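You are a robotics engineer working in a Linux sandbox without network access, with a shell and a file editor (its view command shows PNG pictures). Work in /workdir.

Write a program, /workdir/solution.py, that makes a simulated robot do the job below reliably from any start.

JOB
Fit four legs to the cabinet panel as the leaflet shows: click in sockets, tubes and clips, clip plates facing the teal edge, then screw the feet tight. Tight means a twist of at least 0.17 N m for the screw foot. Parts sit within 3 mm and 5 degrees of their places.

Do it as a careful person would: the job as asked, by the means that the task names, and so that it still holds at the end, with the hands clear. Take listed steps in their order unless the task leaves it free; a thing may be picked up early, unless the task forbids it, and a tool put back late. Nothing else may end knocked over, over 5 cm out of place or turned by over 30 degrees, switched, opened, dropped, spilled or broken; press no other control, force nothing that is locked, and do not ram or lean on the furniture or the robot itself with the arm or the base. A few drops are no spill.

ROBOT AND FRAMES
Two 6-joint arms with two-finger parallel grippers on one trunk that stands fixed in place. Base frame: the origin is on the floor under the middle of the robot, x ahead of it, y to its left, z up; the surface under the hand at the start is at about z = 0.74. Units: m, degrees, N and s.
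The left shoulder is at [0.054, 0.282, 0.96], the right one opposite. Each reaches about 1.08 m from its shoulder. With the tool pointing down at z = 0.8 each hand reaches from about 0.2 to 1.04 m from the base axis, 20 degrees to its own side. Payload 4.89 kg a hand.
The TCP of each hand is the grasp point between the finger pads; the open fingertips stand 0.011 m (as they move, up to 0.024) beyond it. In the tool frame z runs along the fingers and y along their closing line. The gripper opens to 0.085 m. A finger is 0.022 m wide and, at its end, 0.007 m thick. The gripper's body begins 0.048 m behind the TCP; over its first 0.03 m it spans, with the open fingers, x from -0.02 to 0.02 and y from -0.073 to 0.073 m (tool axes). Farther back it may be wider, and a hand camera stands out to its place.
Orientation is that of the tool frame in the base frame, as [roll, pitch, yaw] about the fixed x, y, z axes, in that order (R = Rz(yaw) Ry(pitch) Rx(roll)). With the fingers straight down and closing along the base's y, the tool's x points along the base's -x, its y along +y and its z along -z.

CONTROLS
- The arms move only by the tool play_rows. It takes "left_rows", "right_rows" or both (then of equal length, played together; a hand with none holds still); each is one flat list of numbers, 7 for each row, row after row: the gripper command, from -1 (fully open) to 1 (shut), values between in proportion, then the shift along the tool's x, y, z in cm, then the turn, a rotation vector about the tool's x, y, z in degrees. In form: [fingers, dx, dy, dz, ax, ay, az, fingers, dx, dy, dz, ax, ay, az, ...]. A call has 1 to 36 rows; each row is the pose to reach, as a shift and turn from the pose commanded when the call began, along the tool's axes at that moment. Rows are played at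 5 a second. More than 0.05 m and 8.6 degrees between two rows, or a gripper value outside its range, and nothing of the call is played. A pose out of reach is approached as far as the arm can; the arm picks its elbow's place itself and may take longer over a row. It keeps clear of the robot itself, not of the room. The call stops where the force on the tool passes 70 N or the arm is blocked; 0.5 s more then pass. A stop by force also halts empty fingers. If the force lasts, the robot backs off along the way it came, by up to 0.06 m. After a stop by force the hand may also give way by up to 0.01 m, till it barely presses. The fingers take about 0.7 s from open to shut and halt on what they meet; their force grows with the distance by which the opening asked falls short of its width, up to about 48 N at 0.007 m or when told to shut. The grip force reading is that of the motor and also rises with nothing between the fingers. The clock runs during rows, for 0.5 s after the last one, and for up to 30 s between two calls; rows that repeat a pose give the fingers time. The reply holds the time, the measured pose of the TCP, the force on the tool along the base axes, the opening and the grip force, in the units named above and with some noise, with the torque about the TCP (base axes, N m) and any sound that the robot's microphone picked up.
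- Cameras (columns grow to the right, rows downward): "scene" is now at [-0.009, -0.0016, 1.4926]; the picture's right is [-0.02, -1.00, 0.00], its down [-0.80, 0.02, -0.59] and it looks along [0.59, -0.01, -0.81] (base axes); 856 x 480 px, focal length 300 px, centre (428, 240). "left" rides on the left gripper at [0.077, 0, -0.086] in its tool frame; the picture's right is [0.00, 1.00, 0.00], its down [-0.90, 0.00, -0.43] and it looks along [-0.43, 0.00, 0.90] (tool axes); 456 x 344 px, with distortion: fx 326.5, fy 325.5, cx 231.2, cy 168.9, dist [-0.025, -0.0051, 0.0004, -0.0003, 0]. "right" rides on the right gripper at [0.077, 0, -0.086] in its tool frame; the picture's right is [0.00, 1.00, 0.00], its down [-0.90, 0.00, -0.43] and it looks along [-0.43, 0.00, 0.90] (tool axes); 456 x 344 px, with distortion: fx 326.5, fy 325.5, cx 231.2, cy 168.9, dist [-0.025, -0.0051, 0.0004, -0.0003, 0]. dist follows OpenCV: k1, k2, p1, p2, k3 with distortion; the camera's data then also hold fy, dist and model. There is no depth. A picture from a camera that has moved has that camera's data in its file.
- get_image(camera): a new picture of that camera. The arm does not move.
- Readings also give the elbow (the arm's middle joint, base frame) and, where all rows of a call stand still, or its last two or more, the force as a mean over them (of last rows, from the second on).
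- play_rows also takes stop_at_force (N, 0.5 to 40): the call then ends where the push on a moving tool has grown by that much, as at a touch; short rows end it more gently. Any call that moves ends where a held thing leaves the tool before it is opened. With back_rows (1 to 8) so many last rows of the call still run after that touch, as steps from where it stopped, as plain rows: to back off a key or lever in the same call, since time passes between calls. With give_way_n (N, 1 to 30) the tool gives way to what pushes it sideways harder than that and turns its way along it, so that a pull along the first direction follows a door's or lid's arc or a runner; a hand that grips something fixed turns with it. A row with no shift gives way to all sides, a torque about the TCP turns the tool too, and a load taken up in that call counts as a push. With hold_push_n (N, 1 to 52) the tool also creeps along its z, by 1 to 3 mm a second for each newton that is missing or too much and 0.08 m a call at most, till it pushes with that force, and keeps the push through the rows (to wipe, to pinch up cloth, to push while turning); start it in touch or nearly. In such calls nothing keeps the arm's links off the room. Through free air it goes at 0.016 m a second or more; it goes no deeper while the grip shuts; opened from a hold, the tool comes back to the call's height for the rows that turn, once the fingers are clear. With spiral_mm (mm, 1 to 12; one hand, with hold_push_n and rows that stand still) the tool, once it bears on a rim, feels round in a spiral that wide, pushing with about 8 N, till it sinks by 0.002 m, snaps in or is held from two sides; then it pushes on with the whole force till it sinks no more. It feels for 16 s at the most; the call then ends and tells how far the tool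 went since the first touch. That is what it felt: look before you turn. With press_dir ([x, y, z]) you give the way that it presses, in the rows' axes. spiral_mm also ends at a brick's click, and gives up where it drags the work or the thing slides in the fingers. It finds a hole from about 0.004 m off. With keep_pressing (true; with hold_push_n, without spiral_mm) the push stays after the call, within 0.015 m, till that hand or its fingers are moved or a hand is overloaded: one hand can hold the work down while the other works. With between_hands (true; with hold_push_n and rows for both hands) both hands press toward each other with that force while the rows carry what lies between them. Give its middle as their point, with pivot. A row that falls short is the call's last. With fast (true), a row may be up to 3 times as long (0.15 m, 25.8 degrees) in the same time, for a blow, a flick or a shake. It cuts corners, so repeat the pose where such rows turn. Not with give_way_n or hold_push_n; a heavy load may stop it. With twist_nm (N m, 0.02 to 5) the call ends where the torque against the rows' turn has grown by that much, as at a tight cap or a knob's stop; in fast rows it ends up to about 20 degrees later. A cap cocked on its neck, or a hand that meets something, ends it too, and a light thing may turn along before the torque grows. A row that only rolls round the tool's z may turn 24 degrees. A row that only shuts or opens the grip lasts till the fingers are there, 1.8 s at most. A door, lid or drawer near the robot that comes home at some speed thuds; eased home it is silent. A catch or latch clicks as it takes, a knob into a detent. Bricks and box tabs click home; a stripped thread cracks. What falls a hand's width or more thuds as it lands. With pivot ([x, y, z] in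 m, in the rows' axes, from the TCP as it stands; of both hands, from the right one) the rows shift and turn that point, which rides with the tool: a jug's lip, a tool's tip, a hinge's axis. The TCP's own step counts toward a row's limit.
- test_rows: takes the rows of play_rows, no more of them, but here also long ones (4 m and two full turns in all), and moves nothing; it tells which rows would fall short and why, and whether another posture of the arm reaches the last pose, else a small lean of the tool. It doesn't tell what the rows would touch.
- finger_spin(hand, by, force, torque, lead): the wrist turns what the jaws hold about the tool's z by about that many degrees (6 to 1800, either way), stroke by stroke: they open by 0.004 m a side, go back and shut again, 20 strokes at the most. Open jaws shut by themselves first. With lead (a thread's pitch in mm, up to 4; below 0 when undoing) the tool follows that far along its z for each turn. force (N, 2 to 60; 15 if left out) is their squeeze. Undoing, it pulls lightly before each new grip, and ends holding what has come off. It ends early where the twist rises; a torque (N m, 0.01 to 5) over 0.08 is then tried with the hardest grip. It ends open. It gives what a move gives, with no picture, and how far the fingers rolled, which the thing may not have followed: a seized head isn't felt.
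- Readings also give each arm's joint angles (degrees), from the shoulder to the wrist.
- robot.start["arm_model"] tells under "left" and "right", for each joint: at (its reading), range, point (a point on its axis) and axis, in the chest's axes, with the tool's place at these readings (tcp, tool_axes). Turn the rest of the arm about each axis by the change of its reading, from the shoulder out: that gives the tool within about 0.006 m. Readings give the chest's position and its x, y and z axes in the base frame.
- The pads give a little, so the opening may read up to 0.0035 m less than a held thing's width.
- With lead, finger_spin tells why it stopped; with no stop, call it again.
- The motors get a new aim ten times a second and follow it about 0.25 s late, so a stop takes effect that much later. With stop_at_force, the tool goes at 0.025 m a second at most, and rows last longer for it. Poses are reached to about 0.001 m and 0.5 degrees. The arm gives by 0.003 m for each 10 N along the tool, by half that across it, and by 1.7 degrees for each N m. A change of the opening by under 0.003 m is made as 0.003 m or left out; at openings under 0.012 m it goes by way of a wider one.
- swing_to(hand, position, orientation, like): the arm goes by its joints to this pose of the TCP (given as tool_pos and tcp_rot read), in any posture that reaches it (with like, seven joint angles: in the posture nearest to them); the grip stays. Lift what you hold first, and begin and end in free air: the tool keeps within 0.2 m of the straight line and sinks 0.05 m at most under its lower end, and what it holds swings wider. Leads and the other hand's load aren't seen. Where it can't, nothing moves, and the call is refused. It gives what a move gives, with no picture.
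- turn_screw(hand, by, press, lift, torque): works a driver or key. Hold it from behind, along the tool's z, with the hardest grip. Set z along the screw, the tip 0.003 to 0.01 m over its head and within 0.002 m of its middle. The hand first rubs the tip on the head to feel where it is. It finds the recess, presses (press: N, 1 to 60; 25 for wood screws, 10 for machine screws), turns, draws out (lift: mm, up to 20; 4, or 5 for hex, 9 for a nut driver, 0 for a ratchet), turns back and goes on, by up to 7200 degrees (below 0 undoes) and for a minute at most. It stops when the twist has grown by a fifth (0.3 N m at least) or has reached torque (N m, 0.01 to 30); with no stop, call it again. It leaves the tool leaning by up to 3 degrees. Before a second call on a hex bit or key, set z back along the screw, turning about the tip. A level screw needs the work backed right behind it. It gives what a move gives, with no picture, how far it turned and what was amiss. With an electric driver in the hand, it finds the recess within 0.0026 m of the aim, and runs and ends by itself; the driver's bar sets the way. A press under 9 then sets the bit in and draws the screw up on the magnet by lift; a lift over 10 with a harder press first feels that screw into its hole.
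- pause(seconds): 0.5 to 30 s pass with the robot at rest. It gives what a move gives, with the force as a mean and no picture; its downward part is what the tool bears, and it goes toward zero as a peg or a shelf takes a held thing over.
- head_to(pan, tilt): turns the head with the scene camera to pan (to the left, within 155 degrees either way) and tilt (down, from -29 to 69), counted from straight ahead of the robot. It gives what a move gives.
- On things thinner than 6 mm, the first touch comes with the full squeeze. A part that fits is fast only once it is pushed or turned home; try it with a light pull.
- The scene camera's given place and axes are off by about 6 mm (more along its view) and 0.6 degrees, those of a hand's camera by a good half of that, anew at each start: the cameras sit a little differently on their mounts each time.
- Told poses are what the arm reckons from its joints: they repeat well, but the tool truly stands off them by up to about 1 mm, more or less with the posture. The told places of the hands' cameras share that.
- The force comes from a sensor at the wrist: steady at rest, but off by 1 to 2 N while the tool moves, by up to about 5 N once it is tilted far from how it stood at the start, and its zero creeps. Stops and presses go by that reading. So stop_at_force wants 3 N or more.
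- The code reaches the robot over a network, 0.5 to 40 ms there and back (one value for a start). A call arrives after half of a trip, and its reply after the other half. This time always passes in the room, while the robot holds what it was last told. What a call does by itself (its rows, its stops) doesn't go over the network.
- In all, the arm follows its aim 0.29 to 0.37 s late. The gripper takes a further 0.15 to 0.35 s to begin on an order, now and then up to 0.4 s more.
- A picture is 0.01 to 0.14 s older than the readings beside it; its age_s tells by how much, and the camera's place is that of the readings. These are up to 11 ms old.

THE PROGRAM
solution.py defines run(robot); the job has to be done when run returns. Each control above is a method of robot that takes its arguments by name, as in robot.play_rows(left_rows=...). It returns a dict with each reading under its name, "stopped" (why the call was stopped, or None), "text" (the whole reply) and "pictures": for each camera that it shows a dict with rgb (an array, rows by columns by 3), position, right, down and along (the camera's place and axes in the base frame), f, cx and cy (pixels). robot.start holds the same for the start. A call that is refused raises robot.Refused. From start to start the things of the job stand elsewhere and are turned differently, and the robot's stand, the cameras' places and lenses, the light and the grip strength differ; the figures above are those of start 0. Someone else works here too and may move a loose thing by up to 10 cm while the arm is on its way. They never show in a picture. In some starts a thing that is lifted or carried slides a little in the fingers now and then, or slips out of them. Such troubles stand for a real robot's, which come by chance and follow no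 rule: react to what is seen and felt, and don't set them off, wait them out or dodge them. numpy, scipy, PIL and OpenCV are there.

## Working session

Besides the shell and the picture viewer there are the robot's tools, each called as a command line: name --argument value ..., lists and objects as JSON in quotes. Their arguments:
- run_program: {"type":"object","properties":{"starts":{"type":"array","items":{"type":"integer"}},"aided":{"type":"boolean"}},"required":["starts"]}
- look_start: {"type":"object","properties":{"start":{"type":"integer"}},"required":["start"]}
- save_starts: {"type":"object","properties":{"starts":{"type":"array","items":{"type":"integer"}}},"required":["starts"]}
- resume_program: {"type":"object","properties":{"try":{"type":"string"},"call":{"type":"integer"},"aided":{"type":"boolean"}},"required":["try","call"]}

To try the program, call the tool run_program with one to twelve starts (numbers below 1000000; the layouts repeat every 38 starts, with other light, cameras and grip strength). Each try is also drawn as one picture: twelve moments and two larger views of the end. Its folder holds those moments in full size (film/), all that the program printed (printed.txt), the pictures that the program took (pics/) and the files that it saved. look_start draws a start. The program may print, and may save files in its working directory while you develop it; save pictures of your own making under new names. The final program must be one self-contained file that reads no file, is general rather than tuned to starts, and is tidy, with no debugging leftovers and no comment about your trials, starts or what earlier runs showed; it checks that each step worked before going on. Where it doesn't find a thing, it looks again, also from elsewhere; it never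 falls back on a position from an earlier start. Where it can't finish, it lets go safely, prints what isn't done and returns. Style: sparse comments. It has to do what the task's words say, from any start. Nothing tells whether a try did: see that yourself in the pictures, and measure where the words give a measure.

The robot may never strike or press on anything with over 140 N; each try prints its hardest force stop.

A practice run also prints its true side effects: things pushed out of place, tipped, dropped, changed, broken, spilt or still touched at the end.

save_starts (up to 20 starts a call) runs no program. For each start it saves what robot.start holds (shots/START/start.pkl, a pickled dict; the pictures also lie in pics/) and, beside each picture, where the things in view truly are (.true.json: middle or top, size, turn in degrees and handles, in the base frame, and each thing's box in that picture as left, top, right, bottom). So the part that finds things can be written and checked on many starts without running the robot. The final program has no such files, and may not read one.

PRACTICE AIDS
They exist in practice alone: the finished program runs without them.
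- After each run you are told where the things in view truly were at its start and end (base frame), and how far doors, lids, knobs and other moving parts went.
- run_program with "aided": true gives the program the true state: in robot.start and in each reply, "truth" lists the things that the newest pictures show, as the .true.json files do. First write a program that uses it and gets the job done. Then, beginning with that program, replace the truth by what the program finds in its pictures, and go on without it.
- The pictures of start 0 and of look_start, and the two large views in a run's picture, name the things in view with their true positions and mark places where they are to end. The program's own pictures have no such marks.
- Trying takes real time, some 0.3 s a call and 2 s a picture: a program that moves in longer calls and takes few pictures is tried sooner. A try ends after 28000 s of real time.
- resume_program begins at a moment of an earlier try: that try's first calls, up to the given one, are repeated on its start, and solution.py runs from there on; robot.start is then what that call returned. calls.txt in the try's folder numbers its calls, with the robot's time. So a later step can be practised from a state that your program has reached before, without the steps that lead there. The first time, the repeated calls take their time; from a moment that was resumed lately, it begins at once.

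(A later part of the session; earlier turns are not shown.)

```bash
cd /workdir; sed -n 321,342p tmp/final.py; echo ......; sed -n 620,1080p tmp/final.py
```

```text
        self.focal = np.array([picture["f"], picture.get("fy", picture["f"])])
        self.centre = np.array([picture["cx"], picture["cy"]])
        self.dist = np.array(picture.get("dist", np.zeros(5)), float)
        self.told = self.position, self.axes = pose or camera_pose(picture)
        self.size = np.array(rgb.shape[1::-1])
        self.gray = cv2.GaussianBlur(rgb.mean(2), (0, 0), 0.7)
        log = np.log(cv2.GaussianBlur(rgb, (0, 0), 1.0) + 4)
        self.blue = log[..., 2] - (log[..., 0] + log[..., 1]) / 2
        self.green = log[..., 1] - log[..., 0]
        self.neutral, self.tones, self.ridges = neutral, {}, None
        self.clear = np.ones(self.gray.shape, np.uint8)

    def correct(self, fix):
        self.position, self.axes = self.told[0] + self.told[1] @ fix[:3], self.told[1] @ turn(fix[3:6])

    def halved(self):
        """The view at half the resolution, for things close to the lens."""
        view = copy.copy(self)
        view.gray, view.blue, view.green, clear = (cv2.resize(image, None, fx=0.5, fy=0.5, interpolation=cv2.INTER_AREA)
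                                                   for image in (self.gray, self.blue, self.green, self.clear * 255))
        view.clear, view.tones, view.ridges = clear // 255, {}, None
        view.focal, view.centre, view.size = self.focal / 2, self.centre / 2 - 0.25, self.size // 2
......


def twist_between(a, b):
    tilt = angle_between(a.axis, b.axis)
    return max(min(tilt, 180 - tilt), angle_between(a.R[:, 0], b.R[:, 0])) if a.shape is CLIP else tilt


def edge_profiles(part, view, offsets):
    """The part's visible edge points, their normals in the picture, and the edge strength along these."""
    points, side, kind = part.shape.edges((view.position - part.p) @ part.R)
    points, side = part.placed(points), side @ part.R.T
    at = view.project(points)
    seen = view.shows(at, 3) & (points[:, 2] > part.floor)
    points, at, kind = points[seen], at[seen], kind[seen]
    normal = unit(view.project(points + 0.0005 * side[seen]) - at)
    if not len(points):
        return points, normal, np.zeros((0, len(offsets))), kind
    line = at[:, None] + offsets[:, None] * normal[:, None]
    along = normal[:, None, ::-1] * [1, -1]

    def beside(image, s):
        return sum(sample(image, line + s * normal[:, None] + t * along) for t in (-1, 1)) / 2

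    ahead, behind = beside(view.gray, 1), beside(view.gray, -1)
    level = (ahead + behind) / 2
    scale = level.mean(1, keepdims=True) + 30
    rise = (ahead - behind) / scale
    tint = (beside(view.blue, 1) - beside(view.blue, -1)) * np.clip(level / 80, 0, 1) ** 2
    if part.shape.tone == "dark":
        border = np.maximum(rise, -0.3 * rise)
    elif part.shape.tone == "blue":
        border = 0.6 * np.abs(rise) + np.clip(-2 * tint, 0, 0.3)
    elif part.shape.tone == "yellow":
        border = 0.4 * np.abs(rise) + np.maximum(0.5 * tint, 0)
    else:
        rise, border = np.copysign(np.hypot(rise, 0.5 * tint), rise), np.hypot(rise, 0.5 * tint)
    strength = np.where(kind[:, None] == OUTLINE, border, np.abs(rise))
    if part.shape.top in (SOCKET, TUBE):
        strength[kind == MARK] = np.maximum(rise, -0.3 * rise)[kind == MARK]
    elif part.shape.top is FOOT and MARK in kind:
        a, b = ((beside(view.gray, s) - beside(view.gray, 0)) / scale for s in (2, -2))
        thin = 2.5 * np.maximum(np.minimum(a, b), 0) + 1.5 * np.maximum(-np.maximum(a, b), 0)
        strength[kind == MARK] = thin[kind == MARK]
    return points, normal, strength, kind


def refine(part, views, reaches=(0.004, 0.003, 0.002, 0.0012), hold=None):
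    """Moves the part's edges onto the pictures' edges; hold(part) gives further equations on the step."""
    for reach in reaches:
        rows, misses, weights = [], [], []
        for view in views:
            depth = np.linalg.norm(part.p - view.position) / view.focal[0]
            width = max(1.5, reach / depth)
            offsets = np.arange(-int(3 * width), int(3 * width) + 1) * 0.5
            points, normal, strength, kind = edge_profiles(part, view, offsets)
            if len(points) < 5:
                continue
            peak = (strength[:, 1:-1] >= strength[:, :-2]) & (strength[:, 1:-1] > strength[:, 2:])
            k = (np.sqrt(np.abs(strength[:, 1:-1])) * peak * np.exp(-0.5 * (offsets[1:-1] / width) ** 2)).argmax(1) + 1
            a, b, c = (strength[np.arange(len(k)), k + j] for j in (-1, 0, 1))
            shift = offsets[k] + 0.5 * np.clip(0.5 * (a - c) / np.minimum(a - 2 * b + c, -1e-6), -0.5, 0.5)
            at = view.project(points)
            slope = np.stack([((view.project(points + 1e-4 * e) - at) * normal).sum(1) / 1e-4 for e in np.eye(3)], 1)
            rows.append(np.c_[slope, np.cross(points - part.p, slope)] * depth)
            misses.append(shift * depth)
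            trust = np.clip(b / 0.12, 0, 1) ** 2 * peak.any(1) * np.where(kind == MARK, 2.5, 1)
            weights.append(trust / (0.0003 + 0.5 * depth) ** 2 / 8)
        if not rows:
            break
        J, miss, weight = np.vstack(rows), np.concatenate(misses), np.concatenate(weights)
        A, target = hold(part) if hold else (np.zeros((0, 6)), np.zeros(0))
        stiff, step = np.diag([1 / 0.01 ** 2] * 3 + [1 / 0.3 ** 2] * 3) + A.T @ A, np.zeros(6)
        for scale in (1.0, 0.5, 0.35, 0.3):
            w = weight / (1 + ((miss - J @ step) / (scale * reach)) ** 2) ** 2
            step = np.linalg.solve((J.T * w) @ J + stiff, (J.T * w) @ miss + A.T @ target)
        part = Part(part.shape, part.p + step[:3], turn(np.degrees(step[3:])) @ part.R, floor=part.floor)
    return part


def upright(part):
    """Holds a part upright at its height."""
    rows = np.eye(6)[2:5] / [[0.0001], [0.001], [0.001]]
    return rows, np.r_[0, np.cross(part.axis, UP)[:2] / 0.001]


def level(part):
    """Holds a part's axis vertical, either way up."""
    return np.eye(6)[3:5] / 0.002, np.cross(part.axis, UP * np.sign(part.axis[2]))[:2] / 0.002


def edge_shares(part, views):
    """How much of the outline, of the inner edges and of the mark the pictures bear out."""
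    found, kinds = [], []
    for view in views:
        _, _, strength, kind = edge_profiles(part, view, np.arange(-6, 7) * 0.5)
        near, wide = strength[:, 4:9].max(1, initial=0), strength.max(1, initial=0)
        found.append(np.clip(near / np.where(kind == OUTLINE, 0.1, 0.07), 0, 1) * (near / np.maximum(wide, 1e-6)) ** 2)
        kinds.append(kind)
    found, kind = np.concatenate(found), np.concatenate(kinds)
    shares = [(found[kind == k].sum() + 4) / ((kind == k).sum() + 8) for k in (OUTLINE, INNER, MARK)]
    return np.array(shares) * ((kind == OUTLINE).sum() >= 15)


def likeness(part, views):
    part.score = edge_shares(part, views) @ [0.45, 0.3, 0.25]
    return part


def surface(part, views):
    """How well the part's tone fills its outline, and how many edges inside it are left over."""
    tones, left = [], []
    for view in views:
        points = edge_profiles(part, view, np.zeros(1))[0]
        hull = np.maximum(part.placed(part.shape.hull), [-np.inf, -np.inf, part.floor])
        mask = silhouette(part.shape, view.project(hull), view.size) & view.clear
        if len(points) and mask.any():
            tones.append(view.tone(part.shape.tone)[mask > 0])
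            rest, reach = mask.copy(), int(0.002 * view.focal[0] / np.linalg.norm(part.p - view.position)) + 1
            for x, y in np.round(view.project(points)).astype(int):
                cv2.circle(rest, (x, y), reach, 0, -1)
            left.append(sum(ridge[rest > 0].sum() for ridge in edge_maps(view)) / np.sqrt(mask.sum()) / 10)
    return (np.concatenate(tones).mean(), np.mean(left)) if tones else (-1, 1)


def rate(part, views, ground=None):
    """Scores a part: above 0 where the pictures bear it out, and less where it floats or is sunk in the ground."""
    part.score = np.r_[edge_shares(part, views), surface(part, views)] @ [0.34, 0.28, 0.24, 0.14, -0.08] - PAR[part.shape]
    if ground:
        gaps = ground(part.placed(part.shape.hull))
        racked = part.shape.tone == "dark" and part.axis[2] > 0.95
        gap = min(abs(gaps.min()), abs(gaps[part.shape.cuts[0]:].min()) if racked else 1)
        part.score += 0.03 * (abs(part.axis[2]) > 0.9995) - np.clip(12 * (gap - 0.002), 0, 0.1)
    return part


def track(part, views, span=0.016):
    """An upright part, shifted sideways to where its edges match best."""
    shifts = grid(*[np.arange(-span, span + 1e-6, 0.001)] * 2, [0])
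    total = -3 * np.linalg.norm(shifts, axis=1)
    for view in views:
        points, normal, _, _ = edge_profiles(part, view, np.zeros(1))
        maps = np.array([cv2.GaussianBlur(ridge, (0, 0), 1.0) for ridge in edge_maps(view)])
        facing = np.round(np.arctan2(normal[:, 1], normal[:, 0]) * 8 / np.pi).astype(int) % 8
        at = np.clip(view.project(points + shifts[:, None]) + 0.5, 0, view.size - 1).astype(int)
        total += 2.5 * maps[facing, at[..., 1], at[..., 0]].sum(1) / (len(points) + 10) / len(views)
    moved = Part(part.shape, part.p + shifts[total.argmax()], part.R, floor=part.floor)
    return likeness(refine(moved, views, (0.002, 0.0012, 0.001), upright), views)


def settle(guess, views, ground):
    """The best fit from a guess; one that is nearly vertical is also tried as exactly so."""
    parts = [refine(guess, views, hold=level)] if abs(guess.axis[2]) > 0.99 else []
    parts.append(refine(parts[0], views, (0.002, 0.0012)) if parts else refine(guess, views))
    return max((rate(part, views, ground) for part in parts), key=lambda part: part.score)


def identify(tone, views, spot, world):
    """The likely parts at a spot, the best first."""
    guesses = [part for shape in SHAPES if shape.tone == tone
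               for part in propose(shape, views, spot, 0.024 if shape is CLIP else 0.018, world.height)]
    return sorted((settle(guess, views, world.ground) for guess in guesses), key=lambda part: -part.score)


def spots_of(tone, levels, views, xs, ys, known):
    """Places at these heights where the views agree on a tone outside the known parts, the strongest first."""
    maps = []
    for view in views:
        image = np.maximum(view.tone(tone), 0) * view.clear
        for part in known:
            if view.shows(view.project(part.p), -60):
                image *= 1 - silhouette(part.shape, view.project(part.placed(1.1 * part.shape.hull)), view.size)
        maps.append(cv2.GaussianBlur(image, (0, 0), 0.007 * view.focal[0] / (view.position[2] - TABLE)))
    points = grid(xs, ys, TABLE + np.array(levels)).reshape(len(xs), -1, 3)
    value, count = mean_tone(views, tone, points, maps)
    value = (value * count / (count + 0.3) * (count > 1)).reshape(len(xs), len(ys), -1)
    value = cv2.GaussianBlur(value.max(2), (0, 0), 1.2)
    peaks = np.argwhere((value == ndimage.maximum_filter(value, 7)) & (value > 0.17))
    return [np.array([xs[i], ys[j], TABLE + 0.03]) for i, j in sorted(peaks, key=lambda ij: -value[tuple(ij)])]


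PANEL = ((-0.15, -0.1245, -0.018), (0.15, 0.1175, 0))
SEAT = {SOCKET: TABLE + 0.025, TUBE: TABLE + 0.061, CLIP: TABLE + 0.066, FOOT: TABLE + 0.098}
MOUTH = {SOCKET: PANEL_TOP, TUBE: TABLE + 0.044, CLIP: TABLE + 0.099, FOOT: TABLE + 0.099}


class Stack(Shape):
    """The parts of a leg as one shape about the tube's middle; the last one stands proud by rise."""

    def __init__(self, shapes, rise):
        self.top = [shape for shape in shapes if shape is not CLIP][-1]
        self.members = [(shape, SEAT[shape] - SEAT[TUBE] + rise * (shape is shapes[-1])) for shape in shapes]
        self.members.sort(key=lambda member: member[0] is not self.top)
        self.points = np.vstack([shape.points + z * UP for shape, z in self.members])
        self.tangents = np.vstack([shape.tangents for shape, _ in self.members])
        self.walls = [wall + [0, z] for shape, z in self.members for wall in shape.walls]
        self.tone, self.marked, self.size = "mixed", self.top.marked, 0.05

    def distance(self, points):
        return np.min([shape.distance(points - z * UP) for shape, z in self.members], 0)


class World:
    """What stands where. The panel's frame has the teal edge, and with it legs 0 and 1, on its -y."""

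    def __init__(self):
        self.panel = self.leaflet = None
        self.boards, self.loose, self.legs = [], [], [[] for _ in HOLES]

    def hole(self, leg):
        return self.panel[0] + yawed(self.panel[1]) @ HOLES[leg]

    def seated(self, shape, leg):
        return Part(shape, [*self.hole(leg)[:2], SEAT[shape]], yawed(self.panel[1] - 90))

    def stack(self, leg, shapes, rise=0.0, yaw=0.0):
        return Part(Stack(shapes, rise), [*self.hole(leg)[:2], SEAT[TUBE]], yawed(self.panel[1] - 90 + yaw), floor=PANEL_TOP)

    @property
    def fitted(self):
        return [self.seated(shape, leg) for leg, shapes in enumerate(self.legs) for shape in shapes]

    def boxes(self, points):
        """For each box of the furniture: the points from its middle, its half size and its top."""
        for (p, yaw), boxes in [(self.panel, [PANEL])] + [(board, BOARD) for board in self.boards]:
            local = (points - p) @ yawed(yaw)
            for low, high in np.array(boxes):
                yield local - (low + high) / 2, (high - low) / 2, p[2] + high[2]

    def ground(self, points):
        return np.min([points[..., 2] - TABLE] + [box_distance(at, half) for at, half, _ in self.boxes(points)], 0)

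    def height(self, points):
        return np.max([np.where((np.abs(at) < half)[..., :2].all(-1), top, TABLE) for at, half, top in self.boxes(points)], 0)

    def teeters(self, part):
        """Whether a part is a tube that lies along a board's edge."""
        if part.shape is not TUBE or abs(part.axis[2]) > 0.3 or part.p[2] < TABLE + 0.024:
            return False
        along = part.p + np.outer([-0.038, -0.0055, 0.038], part.axis)
        aside = np.outer([0.034, 0.02, 0.034], unit(np.cross(part.axis, UP)))
        return (self.height(np.stack([along + aside, along - aside])) < TABLE + 0.001).all(1).any()

    def leaflet_distance(self, points):
        x, y, z = np.moveaxis((points - self.leaflet[0]) @ yawed(self.leaflet[1]), -1, 0)
        slope = np.maximum((np.abs(x) - 0.096) * 0.94 + z * 0.342, z - 0.265)
        return np.hypot(np.maximum(slope, 0), np.maximum(np.abs(y) - 0.21, 0)) - 0.012

    def leaflet_points(self):
        x, y, z = grid([-1, 1], np.linspace(-0.21, 0.21, 15), np.linspace(0.03, 0.265, 10)).T
        return self.leaflet[0] + np.stack([x * (0.096 - 0.364 * z), y, z], 1) @ yawed(self.leaflet[1]).T

    def distance(self, points, skip=()):
        d = np.minimum(self.leaflet_distance(points), points[..., 2] - TABLE - 0.13)
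        walls = np.minimum(AHEAD - points[..., 0], ASIDE - np.abs(points[..., 1]))
        low = points[..., 2] < TABLE + 0.21
        points = points[low]
        e = np.minimum(self.ground(points), self.leaflet_distance(points))
        for part in self.loose + self.fitted:
            if part not in skip:
                near = np.linalg.norm(points - part.p, axis=1) - part.shape.size < e
                e[near] = np.minimum(e[near], part.distance(points[near]))
        d[low] = e
        return np.minimum(d, walls)


SPINE = np.array([(k, t) for k, n in enumerate((8, 3, 2, 4)) for t in np.linspace(0, 1, n + 1)[1:]])
GIRTH = np.array([0.055] * 13 + [0.05, 0.045, 0.042, 0.04])


class Arm:
    """Moves one arm. Poses are (position, rotation); the load is a Part in the tool's frame."""

    def __init__(self, cell, name):
        self.cell, self.world, self.name, self.side = cell, cell.world, name, 1 if name == "left" else -1
        start = cell.robot.start
        self.model = Kinematics(start["arm_model"][name], np.array(start["chest position"]))
        self.aim, self.width, self.load, self.gap, self.other = self.pose, OPEN, None, 0.0, None
        position, axes = camera_pose(start["pictures"][name])
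        self.mount = self.aim[1].T @ (position - self.aim[0]), self.aim[1].T @ axes
        self.fix, self.neutral = np.zeros(6), np.zeros(2)

    def reading(self, name):
        return np.array(self.cell.state[f"{self.name}_{name}"], float)

    @property
    def pose(self):
        return self.reading("tool_pos"), Rotation.from_euler("xyz", self.reading("tcp_rot"), degrees=True).as_matrix()

    @property
    def joints(self):
        q = self.model.inverse(*self.aim)[0][0]
        return q + 360 * np.round((np.delete(self.reading("joint angles"), 2) - q) / 360)

    @property
    def held(self):
        return self.load.carried(*self.pose)

    def body(self, q, width, load=None):
        """Points of the hand, its load and the links at these joint angles, and their radii."""
        p, R, joints = self.model.forward(q)
        local = hand_points(width) if load is None else np.vstack([hand_points(width), load.placed(load.shape.hull[::2])])
        spine = np.concatenate([joints, (p - 0.125 * R[:, :, 2])[:, None]], 1)
        k, t = SPINE[:, 0].astype(int), SPINE[:, 1:]
        points = np.concatenate([p[:, None] + local @ R.transpose(0, 2, 1), spine[:, k] * (1 - t) + spine[:, k + 1] * t], 1)
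        return points, np.r_[np.zeros(len(local)), GIRTH]

    def distance(self, points, q, width):
        (p,), (R,), _ = self.model.forward(q)
        links = self.body(q, width)[0][0, -len(GIRTH):]
        d = np.min([np.linalg.norm(points - link, axis=-1) - radius for link, radius in zip(links, GIRTH)], 0)
        near = np.linalg.norm(points - p, axis=-1) < 0.22
        local = (points[near] - p) @ R
        d[near] = np.minimum(d[near], hand_distance(local, width))
        if self.load:
            d[near] = np.minimum(d[near], self.load.distance(local))
        return d

    def clearance(self, q, width, load=None, other=None, floor=TABLE):
        """The least gap to the room at each of these joint angles; also to the other arm, given its angles."""
        points, radii = self.body(q, width, load)
        d = np.minimum(self.world.distance(points), points[..., 2] - floor)
        if other is not None:
            d = np.minimum(d, self.other.distance(points, other, float(self.other.reading("opening"))))
        return (d - radii).min(1)

    def rows(self, poses):
        p0, R0 = self.aim
        return [float(x) for p, R in poses for x in (1 - 2 * self.width / OPEN, *(R0.T @ (p - p0) * 100), *turn_of(R0.T @ R))]

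    def call(self, rows, aim, **options):
        """Plays rows that end at the pose aim; tells whether they were stopped."""
        options = {name: value for name, value in options.items() if value is not None}
        reply = self.cell.call("play_rows", **{f"{self.name}_rows": rows}, **options)
        if self.load and "left the tool" in (reply["stopped"] or ""):
            self.cell.call("pause", seconds=1)
        p, R = self.pose
        off = np.r_[p - aim[0], turn_of(R @ aim[1].T)]
        lost = reply["stopped"] or np.linalg.norm(off[:3]) > 0.0012 or np.linalg.norm(off[3:]) > 0.6
        self.aim = (p, R) if lost else (aim[0] + 0.4 * off[:3], turn(0.4 * off[3:]) @ aim[1])
        if self.load and self.reading("opening") < min(0.012, self.gap - 0.008):
            self.cell.astray, shape, self.load = p, self.load.shape, None
            raise Trouble(f"the {shape.name} slipped out of the {self.name} hand")
        return bool(reply["stopped"])

    def follow(self, poses, **options):
        while poses:
            n = next((k for k, (_, R) in enumerate(poses) if k and np.linalg.norm(turn_of(self.aim[1].T @ R)) > 170), 36)
            part, poses = poses[:min(n, 36)], poses[min(n, 36):]
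            if self.call(self.rows(part), part[-1], **options):
                return True
        return False

    def line(self, p, R=None, step=0.03, **options):
        """Goes straight to a pose; tells whether it was stopped or fell short."""
        p0, R0 = self.aim
        angle = np.zeros(3) if R is None else turn_of(R @ R0.T)
        n = int(max(np.linalg.norm(p - p0) / step, np.linalg.norm(angle) / 7)) + 1
        poses = [(p0 + (p - p0) * t, turn(angle * t) @ R0) for t in np.r_[1:n + 1, n] / n]
        return self.follow(poses, **options) or np.linalg.norm(self.pose[0] - p) > 0.005

    def shift(self, by, **options):
        return self.line(self.aim[0] + by, **options)

    def grip(self, width):
        self.width = min(width, OPEN)
        self.follow([self.aim])

    def clasp(self, width):
        """Shuts the fingers on a thing of about this width, meeting it slowly; returns the opening."""
        rows = []
        for self.width in (width + 0.0055, width + 0.0022, width - 0.0011, width - 0.0044, 0):
            rows += self.rows([self.aim])
        self.call(rows, self.aim)
        return float(self.reading("opening"))

    def back_off(self, distance):
        self.shift(-distance * self.aim[1][:, 2], step=0.02)

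    def release(self):
        self.load = None
        self.grip(self.gap + 0.014)

    def roll(self, angle, pitch=0.0, step=22, **options):
        p, R = self.aim
        angles = [*np.linspace(0, angle, int(abs(angle) / step) + 2)[1:], angle]
        rows = [float(x) for a in angles for x in (1 - 2 * self.width / OPEN, 0, 0, 100 * pitch * a / 360, 0, 0, a)]
        return self.call(rows, (p + pitch * angle / 360 * R[:, 2], R @ yawed(angle)), **options)

    def push(self, force, rows=8, **options):
        """Presses straight down, then eases off."""
        down = [float(x) for x in -self.aim[1][2]]
        self.follow([self.aim] * rows, hold_push_n=force, press_dir=down, **options)
        self.follow([self.aim] * 6, hold_push_n=1, press_dir=down)
        self.aim = self.pose

    def path(self, waypoints):
        """Joint angles through the waypoints, one row apart."""
        q = np.vstack([np.linspace(a, b, 40) for a, b in zip(waypoints, waypoints[1:])])
        p, R, _ = self.model.forward(q)
        turns = np.linalg.norm(turn_of(R[1:] @ R[:-1].transpose(0, 2, 1)), axis=1)
        time = np.r_[0, np.cumsum(np.maximum(np.linalg.norm(np.diff(p, axis=0), axis=1) / 0.043, turns / 7.6) + 1e-9)]
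        at = np.linspace(0, time[-1], int(time[-1]) + 2)
        return np.stack([np.interp(at, time, column) for column in q.T], 1)

    def reachable(self, q, then):
        q = np.vstack([q[np.unique(np.linspace(0, len(q) - 1, 36 - len(then)).astype(int))], *then])
        q[:, 5] = q[:, 5].clip(self.joints[5] - 140, self.joints[5] + 140)
        rows = np.reshape(self.rows(zip(*self.model.forward(q)[:2])), (-1, 7))
        for before, row in zip(rows[:, 4:], rows[1:, 4:]):
            row[:] = min(row, row - 360 * unit(row), key=lambda way: np.linalg.norm(way - before))
        return "fall short" not in self.cell.robot.test_rows(**{f"{self.name}_rows": rows.ravel().tolist()})["text"]

    def route(self, p, R, then=()):
        """A clear way to a pose, from which the arm can go on through the joint angles then; or None."""
        start, other = self.joints, self.other.joints
        (goal,), (margin,) = self.model.inverse(p, R)
        width = max(self.width, float(self.reading("opening")))
        if margin < 1 or self.clearance(goal, width, self.load, other)[0] < 0.002:
            return None
        ends = self.clearance([start, goal], width, self.load, other, TABLE + 0.07)
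        ways = [[]]
        for level in TABLE + np.array([0.19, 0.27, 0.42]):
            via, margin = self.model.inverse([[*at[:2], max(at[2], level)] for at in (self.aim[0], p)], [self.aim[1], R])
            home = self.model.inverse([0.42, 0.1 * self.side, level], DOWN)[0][0]
            home[5] = (start[5] + goal[5]) / 2
            up, over = ([q] if m > 1 else [] for q, m in zip(via, margin))
            ways += [up + over, up + [home] + over]
        narrow = []
        for way in ways:
            q = self.path([start, *way, goal])
            at = self.model.forward(q)[0]
            gone, left = (np.linalg.norm(at - at[k], axis=1) for k in (0, -1))
            gaps = self.clearance(q, width, self.load, other, TABLE + 0.07)
            roomy, passable = ((gaps >= np.minimum(np.minimum(ends[0] + slope * gone, ends[1] + 0.2 * left) - 0.002, 0.025)).all()
                               for slope in (0.2, 0.05))
            if roomy and self.reachable(q[1:], then):
                return q[1:]
            narrow += [q[1:]] if passable and not roomy else []
        return next((q for q in narrow[::-1] if self.reachable(q, then)), None)

    def go(self, p, R, then=()):
        """Goes to a pose if there is a way; tells whether there was."""
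        q = self.route(p, R, then)
        if q is None:
            return False
        poses = list(zip(*self.model.forward(q)[:2]))
        if self.follow(poses + poses[-1:]) or np.linalg.norm(self.pose[0] - p) > 0.01:
            raise Trouble(f"the {self.name} arm was stopped on its way")
        return True

    def park(self):
        for x, y, z in ((0.36, 0.74, 0.38), (0.45, 0.6, 0.42), (0.4, 0.5, 0.5)):
            q = self.model.inverse([x, y * self.side, TABLE + z], DOWN)[0][0]
            q[5] = self.joints[5].clip(-120, 120)
            (p,), (R,), _ = self.model.forward(q)
            if np.linalg.norm(p - self.aim[0]) < 0.02 or self.go(p, R):
                return
        raise Trouble(f"the {self.name} arm finds no way aside")

    def look(self):
        picture = self.cell.robot.get_image(camera=self.name)["pictures"][self.name]
```

```bash
cd /workdir; sed -n 1080,1510p tmp/final.py
```

```text
        picture = self.cell.robot.get_image(camera=self.name)["pictures"][self.name]
        p, R = self.pose
        view = View(picture, self.neutral, (p + R @ self.mount[0], R @ self.mount[1]))
        view.correct(self.fix)
        view.cover([p + lump @ R.T for lump in hand_lumps(float(self.reading("opening")))])
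        p, R = self.other.pose
        view.cover([p + corners(*box) * [1, s, 1] @ R.T for box in hand_boxes(float(self.other.reading("opening")))[:2] for s in (1, -1)
                    if np.linalg.norm(p - view.position) < 0.4])
        return view

    def look_at(self, target, distance, ray=None, yaws=(), apart=(), high=0.08):
        """A view of the target along about that ray, with the tool at about one of these yaws, unlike the views apart."""
        leans = [np.eye(3)] + [turn(lean * heading(a)) for lean in (11, 22, 33) for a in range(0, 360, 30)]
        R = np.array([yawed(a) @ lean @ DOWN for a in range(0, 360, 15) for lean in leans])
        rays = R @ unit(self.mount[1] @ [0, -high, 1])
        p = target - distance * rays - R @ self.mount[0]
        q, margin = self.model.inverse(p, R)
        cost = np.abs(q - self.joints).max(1) / 60 + np.maximum(15 - margin, 0) / 5
        cost += np.degrees(np.arccos(np.minimum(rays @ unit(-UP if ray is None else ray), 1))) / (40 if ray is None else 3)
        if yaws:
            cost += 10 * np.min([1 + R[:, :, 0] @ heading(yaw) for yaw in yaws], 0)
        for view in apart:
            cost += np.maximum(38 - np.degrees(np.arccos(np.minimum(rays @ unit(target - view.position), 1))), 0) / 4
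        sight = target - rays[:, None] * np.linspace(0.06, distance, 8)[:, None]
        cost += 200 * np.maximum(0.02 - self.world.distance(sight).min(1), 0)
        order = [k for k in np.argsort(cost) if margin[k] > 3 and rays[k, 2] < -0.8][:150]
        if order:
            room = self.clearance(q[order], self.width, self.load, other=self.other.joints)
            for k in np.array(order)[room > 0.025][:12]:
                if self.go(p[k], R[k]):
                    view = self.look()
                    view.cover([self.held.placed(self.load.shape.hull)] if self.load else [], 4)
                    return view
        return None


LIKELY, SURE, ALIKE = -0.02, 0.06, 0.64
# The tone to look for, its heights over the table, and the part's tone; a standing tube shows by its dark mouth.
SIGNS = [("yellow", (0.012, 0.024), "yellow"), ("dark", (0.018, 0.033), "dark"), ("blue", (0.018, 0.033), "blue"),
         ("dark", (0.074, 0.086), "blue")]


class Missing(Trouble):
    """A part is nowhere to be found."""


class Cell:
    """The robot and what it knows of the table."""

    def __init__(self, robot):
        self.robot, self.state, self.world = robot, robot.start, World()
        self.snapped, self.astray, self.last_seen = False, None, None
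        self.arms = left, right = Arm(self, "left"), Arm(self, "right")
        left.other, right.other = right, left

    def call(self, name, **arguments):
        try:
            self.state = getattr(self.robot, name)(**arguments)
        except self.robot.Refused as refusal:
            raise Trouble(f"a move was refused ({refusal})") from None
        self.snapped |= any(line.startswith("heard") and "snap" in line for line in self.state["text"].splitlines())
        return self.state

    def scene_views(self):
        yield View(self.robot.start["pictures"]["scene"])
        for arm in self.arms:
            arm.shift([0, 0, 0.12])
            arm.shift([-0.08, 0.22 * arm.side, 0])
        for pan, tilt in ((0, 55), (12, 48), (-12, 62)):
            self.call("head_to", pan=pan, tilt=tilt)
            yield View(self.robot.get_image(camera="scene")["pictures"]["scene"])

    def explore(self):
        world = self.world
        for scene in self.scene_views():
            world.panel = find_panel(scene)
            if world.panel:
                p = world.panel[0]
                scene.neutral = panel_tint(scene, *world.panel)
                boards = [find_board([scene], p[0] + np.arange(-0.18, 0.18, 0.015),
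                                     p[1] + arm.side * np.arange(0.24, 0.45, 0.015), np.arange(-15, 16, 5)) for arm in self.arms]
                leaflet = find_leaflet([scene], p[0] + np.arange(0.2, 0.5, 0.015), p[1] + np.arange(-0.2, 0.2, 0.02))
                if min(boards[0][2], boards[1][2]) > 0.3 and leaflet[2] > 0.5:
                    break
        else:
            raise Trouble("the panel, the boards or the leaflet can't be found")
        world.boards, world.leaflet = [board[:2] for board in boards], leaflet[:2]
        teal = 0.0
        for k, arm in enumerate(self.arms):
            arm.other.park()
            views = self.calibrate(arm)
            p, yaw = world.panel
            teal += tealness(views, p, yaw) - tealness(views, p, yaw + 180)
            self.survey(arm, k)
        if abs(teal) < 0.8:
            raise Trouble("the teal edge can't be told")
        world.panel = world.panel[0], world.panel[1] + (0 if teal > 0 else 180)

    def calibrate(self, arm):
        """Finds how the hand's camera really sits, from the panel's holes."""
        views, (p, yaw) = [], self.world.panel
        for count, (bearing, lean, distance) in enumerate([(0, 22, 0.3), (-80, 22, 0.3), (80, 22, 0.3), (0, -10, 0.34),
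                                                           (-40, 10, 0.38), (40, 10, 0.38), (120, 20, 0.36)]):
            bearing *= arm.side
            ray = np.tan(np.radians(lean)) * heading(bearing) - UP
            view = arm.look_at(p + 0.01 * heading(bearing), distance, ray, [bearing])
            views += [view] if view else []
            found = calibrate(views, p, yaw) if count >= 3 and len(views) >= 3 else None
            if found:
                arm.fix, self.world.panel = found[0], found[1:]
                arm.neutral = np.median([panel_tint(view, *found[1:]) for view in views], 0)
                return views
        raise Trouble(f"the {arm.name} camera doesn't find the panel's holes")

    def survey(self, arm, k):
        p, yaw = self.world.boards[k]
        views = []
        for eye, target in (((0.05, -0.15), (0.04, -0.08)), ((0.17, 0), (0.11, 0)), ((0.05, 0.17), (0.04, 0.1)),
                            ((-0.15, 0), (-0.05, 0))):
            eye, target = (p + [x, y * arm.side, z] for (x, y), z in ((eye, 0.4), (target, 0.02)))
            view = arm.look_at(target, np.linalg.norm(target - eye), target - eye, [0])
            views += [view] if view else []
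        if len(views) >= 2:
            near = np.arange(-0.03, 0.031, 0.01)
            self.world.boards[k] = find_board(views, p[0] + near, p[1] + near, [yaw])[:2]
            self.take_stock(views, self.world.boards[k][0] + [0.02, 0, 0], 0.3)

    def take_stock(self, views, middle, span):
        """Brings the list of loose parts near middle up to date."""
        world = self.world
        in_view = lambda p, margin: sum(view.shows(view.project(p), margin) for view in views) >= 2
        for old in [part for part in world.loose if np.abs(part.p - middle)[:2].max() < span and in_view(part.p, 25)]:
            world.loose.remove(old)
            part = settle(old, views, world.ground)
            if part.score < SURE or np.linalg.norm((old.p - middle)[:2]) < 0.02:
                part = max([part] + identify(old.shape.tone, views, old.p, world), key=lambda rival: rival.score)
            self.admit(part)
        for view in views:
            view.cover([world.leaflet_points()])
        xs, ys = middle[:2, None] + np.arange(-span, span, 0.004)
        for sign, levels, tone in SIGNS:
            for spot in spots_of(sign, levels, views, xs, ys, world.loose + world.fitted):
                column = spot + np.outer([-0.01, 0.005, 0.03, 0.06], UP)
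                taken = any(part.distance(column).min() < 0.008 for part in world.loose + world.fitted)
                taken |= any(np.linalg.norm((world.hole(leg) - spot)[:2]) < 0.015 for leg in range(4))
                if in_view(spot, 15) and not taken:
                    for part in identify(tone, views, spot, world)[:1]:
                        self.admit(part)

    def admit(self, part):
        """Lists a part that is borne out, unless a better one takes up its room."""
        world = self.world
        core = part.placed(0.6 * part.shape.hull)
        clash = [other for other in world.loose + world.fitted
                 if np.linalg.norm(other.p - part.p) < 0.025 or other.distance(core).min() < -0.001]
        if part.score > LIKELY and all(other in world.loose and other.score < part.score for other in clash):
            world.loose = [other for other in world.loose if other not in clash] + [part]

    def arms_for(self, spot):
        return sorted(self.arms, key=lambda arm: arm.side * (self.world.panel[0][1] - spot[1]))

    def inspect(self, spot, distance=0.235, span=0.12):
        """Views of a spot, with the list of parts brought up to date there; more than two if a part there is in doubt."""
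        views = []
        for arm in self.arms_for(spot):
            arm.other.park()
            while len(views) < 4:
                view = arm.look_at(spot, distance, apart=views) or arm.look_at(spot, distance + 0.09, apart=views)
                if not view:
                    break
                views.append(view)
                if len(views) > 1:
                    self.take_stock(views, spot, span)
                    scores = [part.score for part in self.world.loose if np.linalg.norm(part.p - spot) < 0.03]
                    if min(scores, default=SURE if len(views) > 2 or span > 0.12 else 0) >= SURE:
                        return views
            if len(views) > 1:
                return views
        return []

    def search(self, shape):
        """Looks over the table, first where a part went missing, till parts of that shape turn up."""
        world = self.world
        x, y, _ = world.panel[0]
        for shift, distance in ((0, 0.36), (0.11, 0.3)):
            spots = list(grid([max(x - 0.19, 0.29), x + 0.02, x + 0.22], y + np.arange(shift - 0.66, 0.67, 0.22), [TABLE + 0.02]))
            spots.sort(key=lambda spot: abs(abs(spot[1] - y) - 0.33) + (spot[0] - x) * 0.5)
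            if self.last_seen is not None:
                spots.insert(0, np.array([*self.last_seen[:2], TABLE + 0.02]))
                spots.sort(key=lambda spot: np.linalg.norm((spot - self.last_seen)[:2]))
            for spot in spots:
                if world.leaflet_distance(spot) > 0:
                    self.inspect(spot, distance, 0.22)
                    found = [part for part in world.loose if part.shape is shape]
                    if found:
                        self.last_seen = None
                        return found
        raise Missing(f"no {shape.name} is to be found")

    def sight(self, views, leg):
        """Where a leg or its bare hole is seen, or None."""
        world = self.world
        if not world.legs[leg]:
            found = [at for view in views for at in find_holes(view) if np.linalg.norm(at - world.hole(leg)) < 0.02]
            return np.mean(found, 0) if found else None
        seen = track(world.stack(leg, world.legs[leg]), views)
        return np.array([*seen.p[:2], PANEL_TOP]) if seen.score > ALIKE else None

    def shown(self, views, leg, shape):
        """A part as it is seen in its place on a leg, home or not; or None."""
        world = self.world
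        seat, below = world.seated(shape, leg), [other for other in world.legs[leg] if other is not shape]
        if shape is CLIP:
            bare = float(mean_tone(views, "yellow", seat.placed(circle(0.0176, CLIP.half, 24)))[0].mean() < -0.6)
            guesses = [world.stack(leg, below + [shape], yaw=yaw) for yaw in range(-180, 180, 12)]
        else:
            bare = track(world.stack(leg, below), views).score if below else 0
            guesses = [world.stack(leg, below + [shape], rise) for rise in (0, 0.0045, 0.009)]
        best = max((track(guess, views, 0.005) for guess in guesses), key=lambda guess: guess.score)
        return Part(shape, [*best.p[:2], seat.p[2]], best.R) if best.score > max(ALIKE, bare) else None

    def overview(self, arm, least=1):
        """Brings the panel's pose up to date from at least so many views of it, and returns these."""
        world, views = self.world, []
        arm.other.park()
        near = 0.39 if any(TUBE in shapes for shapes in world.legs) else 0.33
        for distance in near + np.array([0, 0.03, 0.07, 0]):
            p, yaw = world.panel
            view = arm.look_at(p + 0.03 * UP, distance, yaws=[yaw + 90, yaw - 90], apart=views[-1:], high=0.15)
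            if not view:
                continue
            views.append(view)
            legs = self.locate_panel(views)
            if not legs and len(views) > 1:
                p, yaw, score = match_panel(views, *world.panel)
                world.panel = (p, yaw) if score > 0.5 else world.panel
                legs = self.locate_panel(views)
            if legs and len(views) >= (least if len(legs) == 4 else 2):
                return views
        raise Trouble("the panel's legs aren't seen")

    def locate_panel(self, views):
        """Sets the panel's pose by the legs that are seen, if three or more agree, and returns these."""
        world = self.world
        seen = {leg: self.sight(views, leg) for leg in range(4)}
        legs = [leg for leg in seen if seen[leg] is not None]
        for some in [legs, *itertools.combinations(legs, 3)] if len(legs) >= 3 else ():
            places = np.array([seen[leg] for leg in some])
            p, yaw = fit_flat(HOLES[list(some)], places)
            misses = np.linalg.norm(p + HOLES[list(some)] @ yawed(yaw).T - places, axis=1)
            if misses.max() < 0.0025:
                world.panel = p, world.panel[1] + wrap(yaw - world.panel[1])
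                return list(some)
        return []


SPARE = 0.014
STANDOFF = 0.07
PLATE = 0.011
LENS = np.array([0.077, 0, -0.086])
# Where on its axis a part is gripped, how far the fingertips go past that and the width there (mm),
# and the range of angles between the fingers and the way the part goes in.
STATIONS = {SOCKET: [(30, 10, 40, 0, 15), (31, 7.5, 40, 30, 90), (13.7, 8, 56, 60, 180)],
            TUBE: [(60, 16, 30, 0, 30), (62, 8, 30, 45, 135), (47, 8, 30, 75, 105), (14, 8, 30, 45, 180)],
            CLIP: [(9, 6.5, 39, 0, 90)],
            FOOT: [(35, 8, 51, 0, 135), (9, 7, 18.6, 75, 180)]}


def tool_for(part, load):
    """The tool's pose at which its load lies on the part."""
    R = part.R @ load.R.T
    return part.p - R @ load.p, R


def variants(part, step=15):
    """The part in all the attitudes that look the same."""
    if part.shape is CLIP:
        frames = [part.R, part.R @ turn([180, 0, 0])]
    else:
        frames = [frame_of(part.axis) @ yawed(a) for a in range(0, 360, step)]
    return [Part(part.shape, part.p, R, part.score) for R in frames]


def lean_of(load):
    return angle_between(-load.axis, UP)


class Grip:
    """A way to hold a shape; it is final if the part can be fitted in it. A clip is best held by its plate and ring."""

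    def __init__(self, shape, station, beyond, width, lean, spin):
        R, flat = turn([0, 180 - lean, 0]) @ yawed(spin), abs(spin) == 90
        self.width, self.final, self.shallow = width + PLATE * flat, abs(lean) <= 30, 3 * (beyond < 0.005)
        self.load = Part(shape, (tip_reach(self.width) - beyond) * UP - R @ [PLATE / 2 * flat, 0, station - shape.half], R)
        rolls = 0.7 + (spin % 90 > 0) / 4 if shape is CLIP and not flat else 0
        self.cost = self.shallow + (lean / 30) ** 2 + rolls if self.final else None

    def price(self):
        if self.cost is None:
            room = max((gap for gap, _, _ in meetings(self.load, self.width, 30)), default=0)
            self.cost = 2.5 + self.shallow + max(0, 0.012 - room) / 0.003 + max(0, lean_of(self.load) - 120) / 20
            self.cost += 0 if room > 0.002 else np.inf
        return self.cost


@functools.cache
def grips(shape):
    found = [Grip(shape, station / 1000, beyond / 1000, width / 1000, lean, spin)
             for station, deep, width, low, high in STATIONS[shape] for beyond in (deep, 3.5)
             for lean in range(-165, 181, 15) if low <= abs(lean) <= high
             for spin in ((90, -90, 0, 15, -15, 180, 165, -165) if shape is CLIP else (0,))]
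    return [grip for grip in found if grip.load.distance(hand_points(grip.width)).min() > -0.001]


def gauge(load, gap, pose, views):
    """How a load sits between the fingers by the views; it may have slid or turned there."""
    (p, R), pivot = pose, 0.013 * UP
    flat = np.sign(load.R[1, 0]) * (load.shape is CLIP and gap > 0.045)
    y, slack = R[:, 1], 0.06 if gap > 0.046 and not flat else 0.02
    pad = p + R @ pivot - flat * PLATE / 2 * y

    def fit(guess, sure):
        expected = guess.carried(p, R)

        def hold(part):
            centre = part.p + part.axis * ((pad - part.p) @ part.axis)
            rows = np.vstack([np.r_[y, np.cross(centre - part.p, y)] / 0.0003, np.r_[0, 0, 0, np.cross(part.axis, y)] / slack,
                              np.eye(6) / np.repeat([0.002, 0.03], 3) * sure])
            return rows, np.r_[(pad - centre) @ y / 0.0003, -part.axis @ y / slack, (expected.p - part.p) / 0.002 * sure,
                               np.radians(turn_of(expected.R @ part.R.T)) / 0.03 * sure]

        return likeness(refine(expected, views, (0.003, 0.002, 0.001, 0.0007), hold), views).seen_from(p, R)

    def merit(part):
        moved = np.linalg.norm((pivot - part.p) @ part.R - (pivot - tied.p) @ tied.R)
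        return part.score - 3 * moved - 0.001 * twist_between(part, tied) - 0.05 * (part is not tied)

    tied = fit(load, 1)
    guesses = [load.carried(pivot + [x, 0, z] - turn([0, a, 0]) @ pivot, turn([0, a, 0]))
               for a in (0, 7, -7, 15, -15, 26, -26, 40, -40)
               for x, z in ((0, 0), (0, -0.004), (0, 0.006), (0, 0.012), (0.006, 0), (-0.006, 0), (0.012, 0), (-0.012, 0))]
    best = max([tied] + [fit(guess, 0.2) for guess in guesses], key=merit)
    if flat:
        x, z = np.array([0, flat, 0]), unit(best.axis * [1, 0, 1])
        best.R = np.stack([x, np.cross(z, x), z], 1)
    elif load.shape is CLIP:
        spun = [fit(Part(CLIP, best.p, best.R @ yawed(a)), 1) for a in np.arange(-14, 15, 2)]
        best = max(spun, key=lambda part: part.score - 0.002 * twist_between(part, best))
    return best


def hands_gap(p, R, width, other_width):
    """The least gap between a hand that comes in to this pose of the other's frame, and the other as it leaves."""
    points = p + hand_points(width + SPARE) @ R.T
    coming = np.vstack([points - back * R[:, 2] for back in (0, 0.025)])
    going = np.vstack([points + back * UP for back in (0, 0.025)])
    return min(hand_distance(coming, other_width).min(), hand_distance(going, other_width + SPARE).min())


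def meetings(load, width, step=15, leans=1):
    """How the other hand can take a load over: the gap between the hands, its grip, and the load turned to suit."""
    return [(hands_gap(*tool_for(variant, grip.load), grip.width, width), grip, variant)
            for grip in grips(load.shape) if grip.final and lean_of(grip.load) < leans and grip.cost < 1.01
            for variant in variants(load, step)]


def reach(arm, poses):
    """Joint angles at the first of several arrays of poses, and a cost for how awkward all of them are."""
    q, margins = zip(*(arm.model.inverse(p, R) for p, R in poses))
    margin = np.min(margins, 0)
    margin[np.ptp([angles[:, 5] for angles in q], axis=0) > 90] = 0
    return q[0], np.where(margin > 2, np.maximum(12 - margin, 0) / 8 + np.abs(q[0] - arm.joints).max(1) / 250, np.inf)


def hand_room(world, p, R, width, skip=()):
    """The hand's least gap to the room at each pose, with a margin round its body."""
    points = hand_points(width)
    return (world.distance(p[:, None] + points @ R.transpose(0, 2, 1), skip) - 0.005 * (points[:, 2] < -0.045)).min(1)


def pick_options(world, arms, part):
    """Ways to pick a part up, the best first: cost, arm, grip, opening, and the part turned to suit."""
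    options = []
    for grip in grips(part.shape):
        ways = [(variant, *tool_for(variant, grip.load)) for variant in variants(part)]
        ways = [way for way in ways if way[2][2, 2] < -0.62]
        if not ways or grip.price() == np.inf:
            continue
        turned, p, R = zip(*ways)
        p, R = np.array(p), np.array(R)
        z = R[:, :, 2]
        cost = grip.price() + (np.degrees(np.arccos(np.minimum(-z[:, 2], 1))) / 28) ** 2
        shut = hand_room(world, p, R, grip.width, (part,))
        awkward = [reach(arm, [(p - STANDOFF * z, R), (p, R), (p + 0.06 * UP, R)])[1] for arm in arms]
        for spare, extra in ((SPARE, 0), (0.008, 0.5)):
            coming = [hand_room(world, p - back * z, R, grip.width + spare, (part,)) for back in (0, 0.015, 0.032, 0.05)]
            room = np.min([shut] + coming, 0)
            tight = np.maximum(0.007 - room, 0) / 0.003 + np.maximum(0.0015 - room, 0) / 0.0005
            for arm, more in zip(arms, awkward):
                abroad = 0.5 * (arm.side * (part.p[1] - world.panel[0][1]) < 0) + 10 * max(-arm.side * part.p[1] - 0.15, 0)
                options += [(total, arm, grip, grip.width + spare, variant) for total, variant, gap
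                            in zip(cost + tight + more + extra + abroad, turned, room) if total < np.inf and gap > -0.004]
    return sorted(options, key=lambda option: option[0])


def handover_options(world, giver):
    """Ways to hand the giver's load over, the best first: the giver's pose, the taker's grip, and the turned load."""
    taker, options = giver.other, []
    found = meetings(giver.load, giver.gap)
    if max(gap for gap, _, _ in found) < 0.006 or lean_of(giver.load) > 115:
        found = meetings(giver.load, giver.gap, leans=31)
    opposed = lambda grip, variant: max(0, angle_between(tool_for(variant, grip.load)[1][:, 2], UP) - 120) / 10
    found.sort(key=lambda way: way[1].cost + opposed(*way[1:]) - min(way[0], 0.015) / 0.003)
    stances = np.array([yawed(a) @ turn([b, 0, 0]) @ turn([0, c, 0])
                        for a in (0, 25, -25, 50, -50) for b in (0, 22, -22) for c in range(0, 360, 30)])
    level = max([TABLE + 0.13] + [part.p[2] + 0.12 for part in world.fitted])
    places = grid([0.38, 0.46, 0.54], [0], [level, level + 0.06, level + 0.14])
    for gap, grip, variant in [way for way in found if way[0] > 0.002][:16]:
        p, R = tool_for(variant, grip.load)
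        y = -giver.side * unit(UP - R[:, 2] + 1e-3 * across(UP)[0])
        z = unit(np.cross(y, np.cross(-UP - R[:, 2] + 1e-3, y)))
        Rg = np.tile(stances @ np.stack([np.cross(y, z), y, z]), (len(places), 1, 1))
        at = np.repeat(places, len(stances), 0)
        pg = at - Rg @ variant.p
        pt, Rt = pg + Rg @ p, Rg @ R
        qg, cost = reach(giver, [(pg, Rg), (pg - 0.06 * Rg[:, :, 2], Rg)])
        qt, more = reach(taker, [(pt, Rt), (pt - STANDOFF * Rt[:, :, 2], Rt)])
        cost += more + grip.cost + max(0, 0.015 - gap) / 0.003 + 6 * (at[:, 2] - level)
        cost += np.maximum(Rg[:, 2, 2] + 0.7, 0) + np.maximum(Rt[:, 2, 2] + 0.7, 0)
        options += [(cost[k], qg[k], qt[k], (pg[k], Rg[k]), grip, variant) for k in np.argsort(cost)[:60] if cost[k] < np.inf]
    for _, qg, qt, pose, grip, variant in sorted(options, key=lambda option: option[0]):
```

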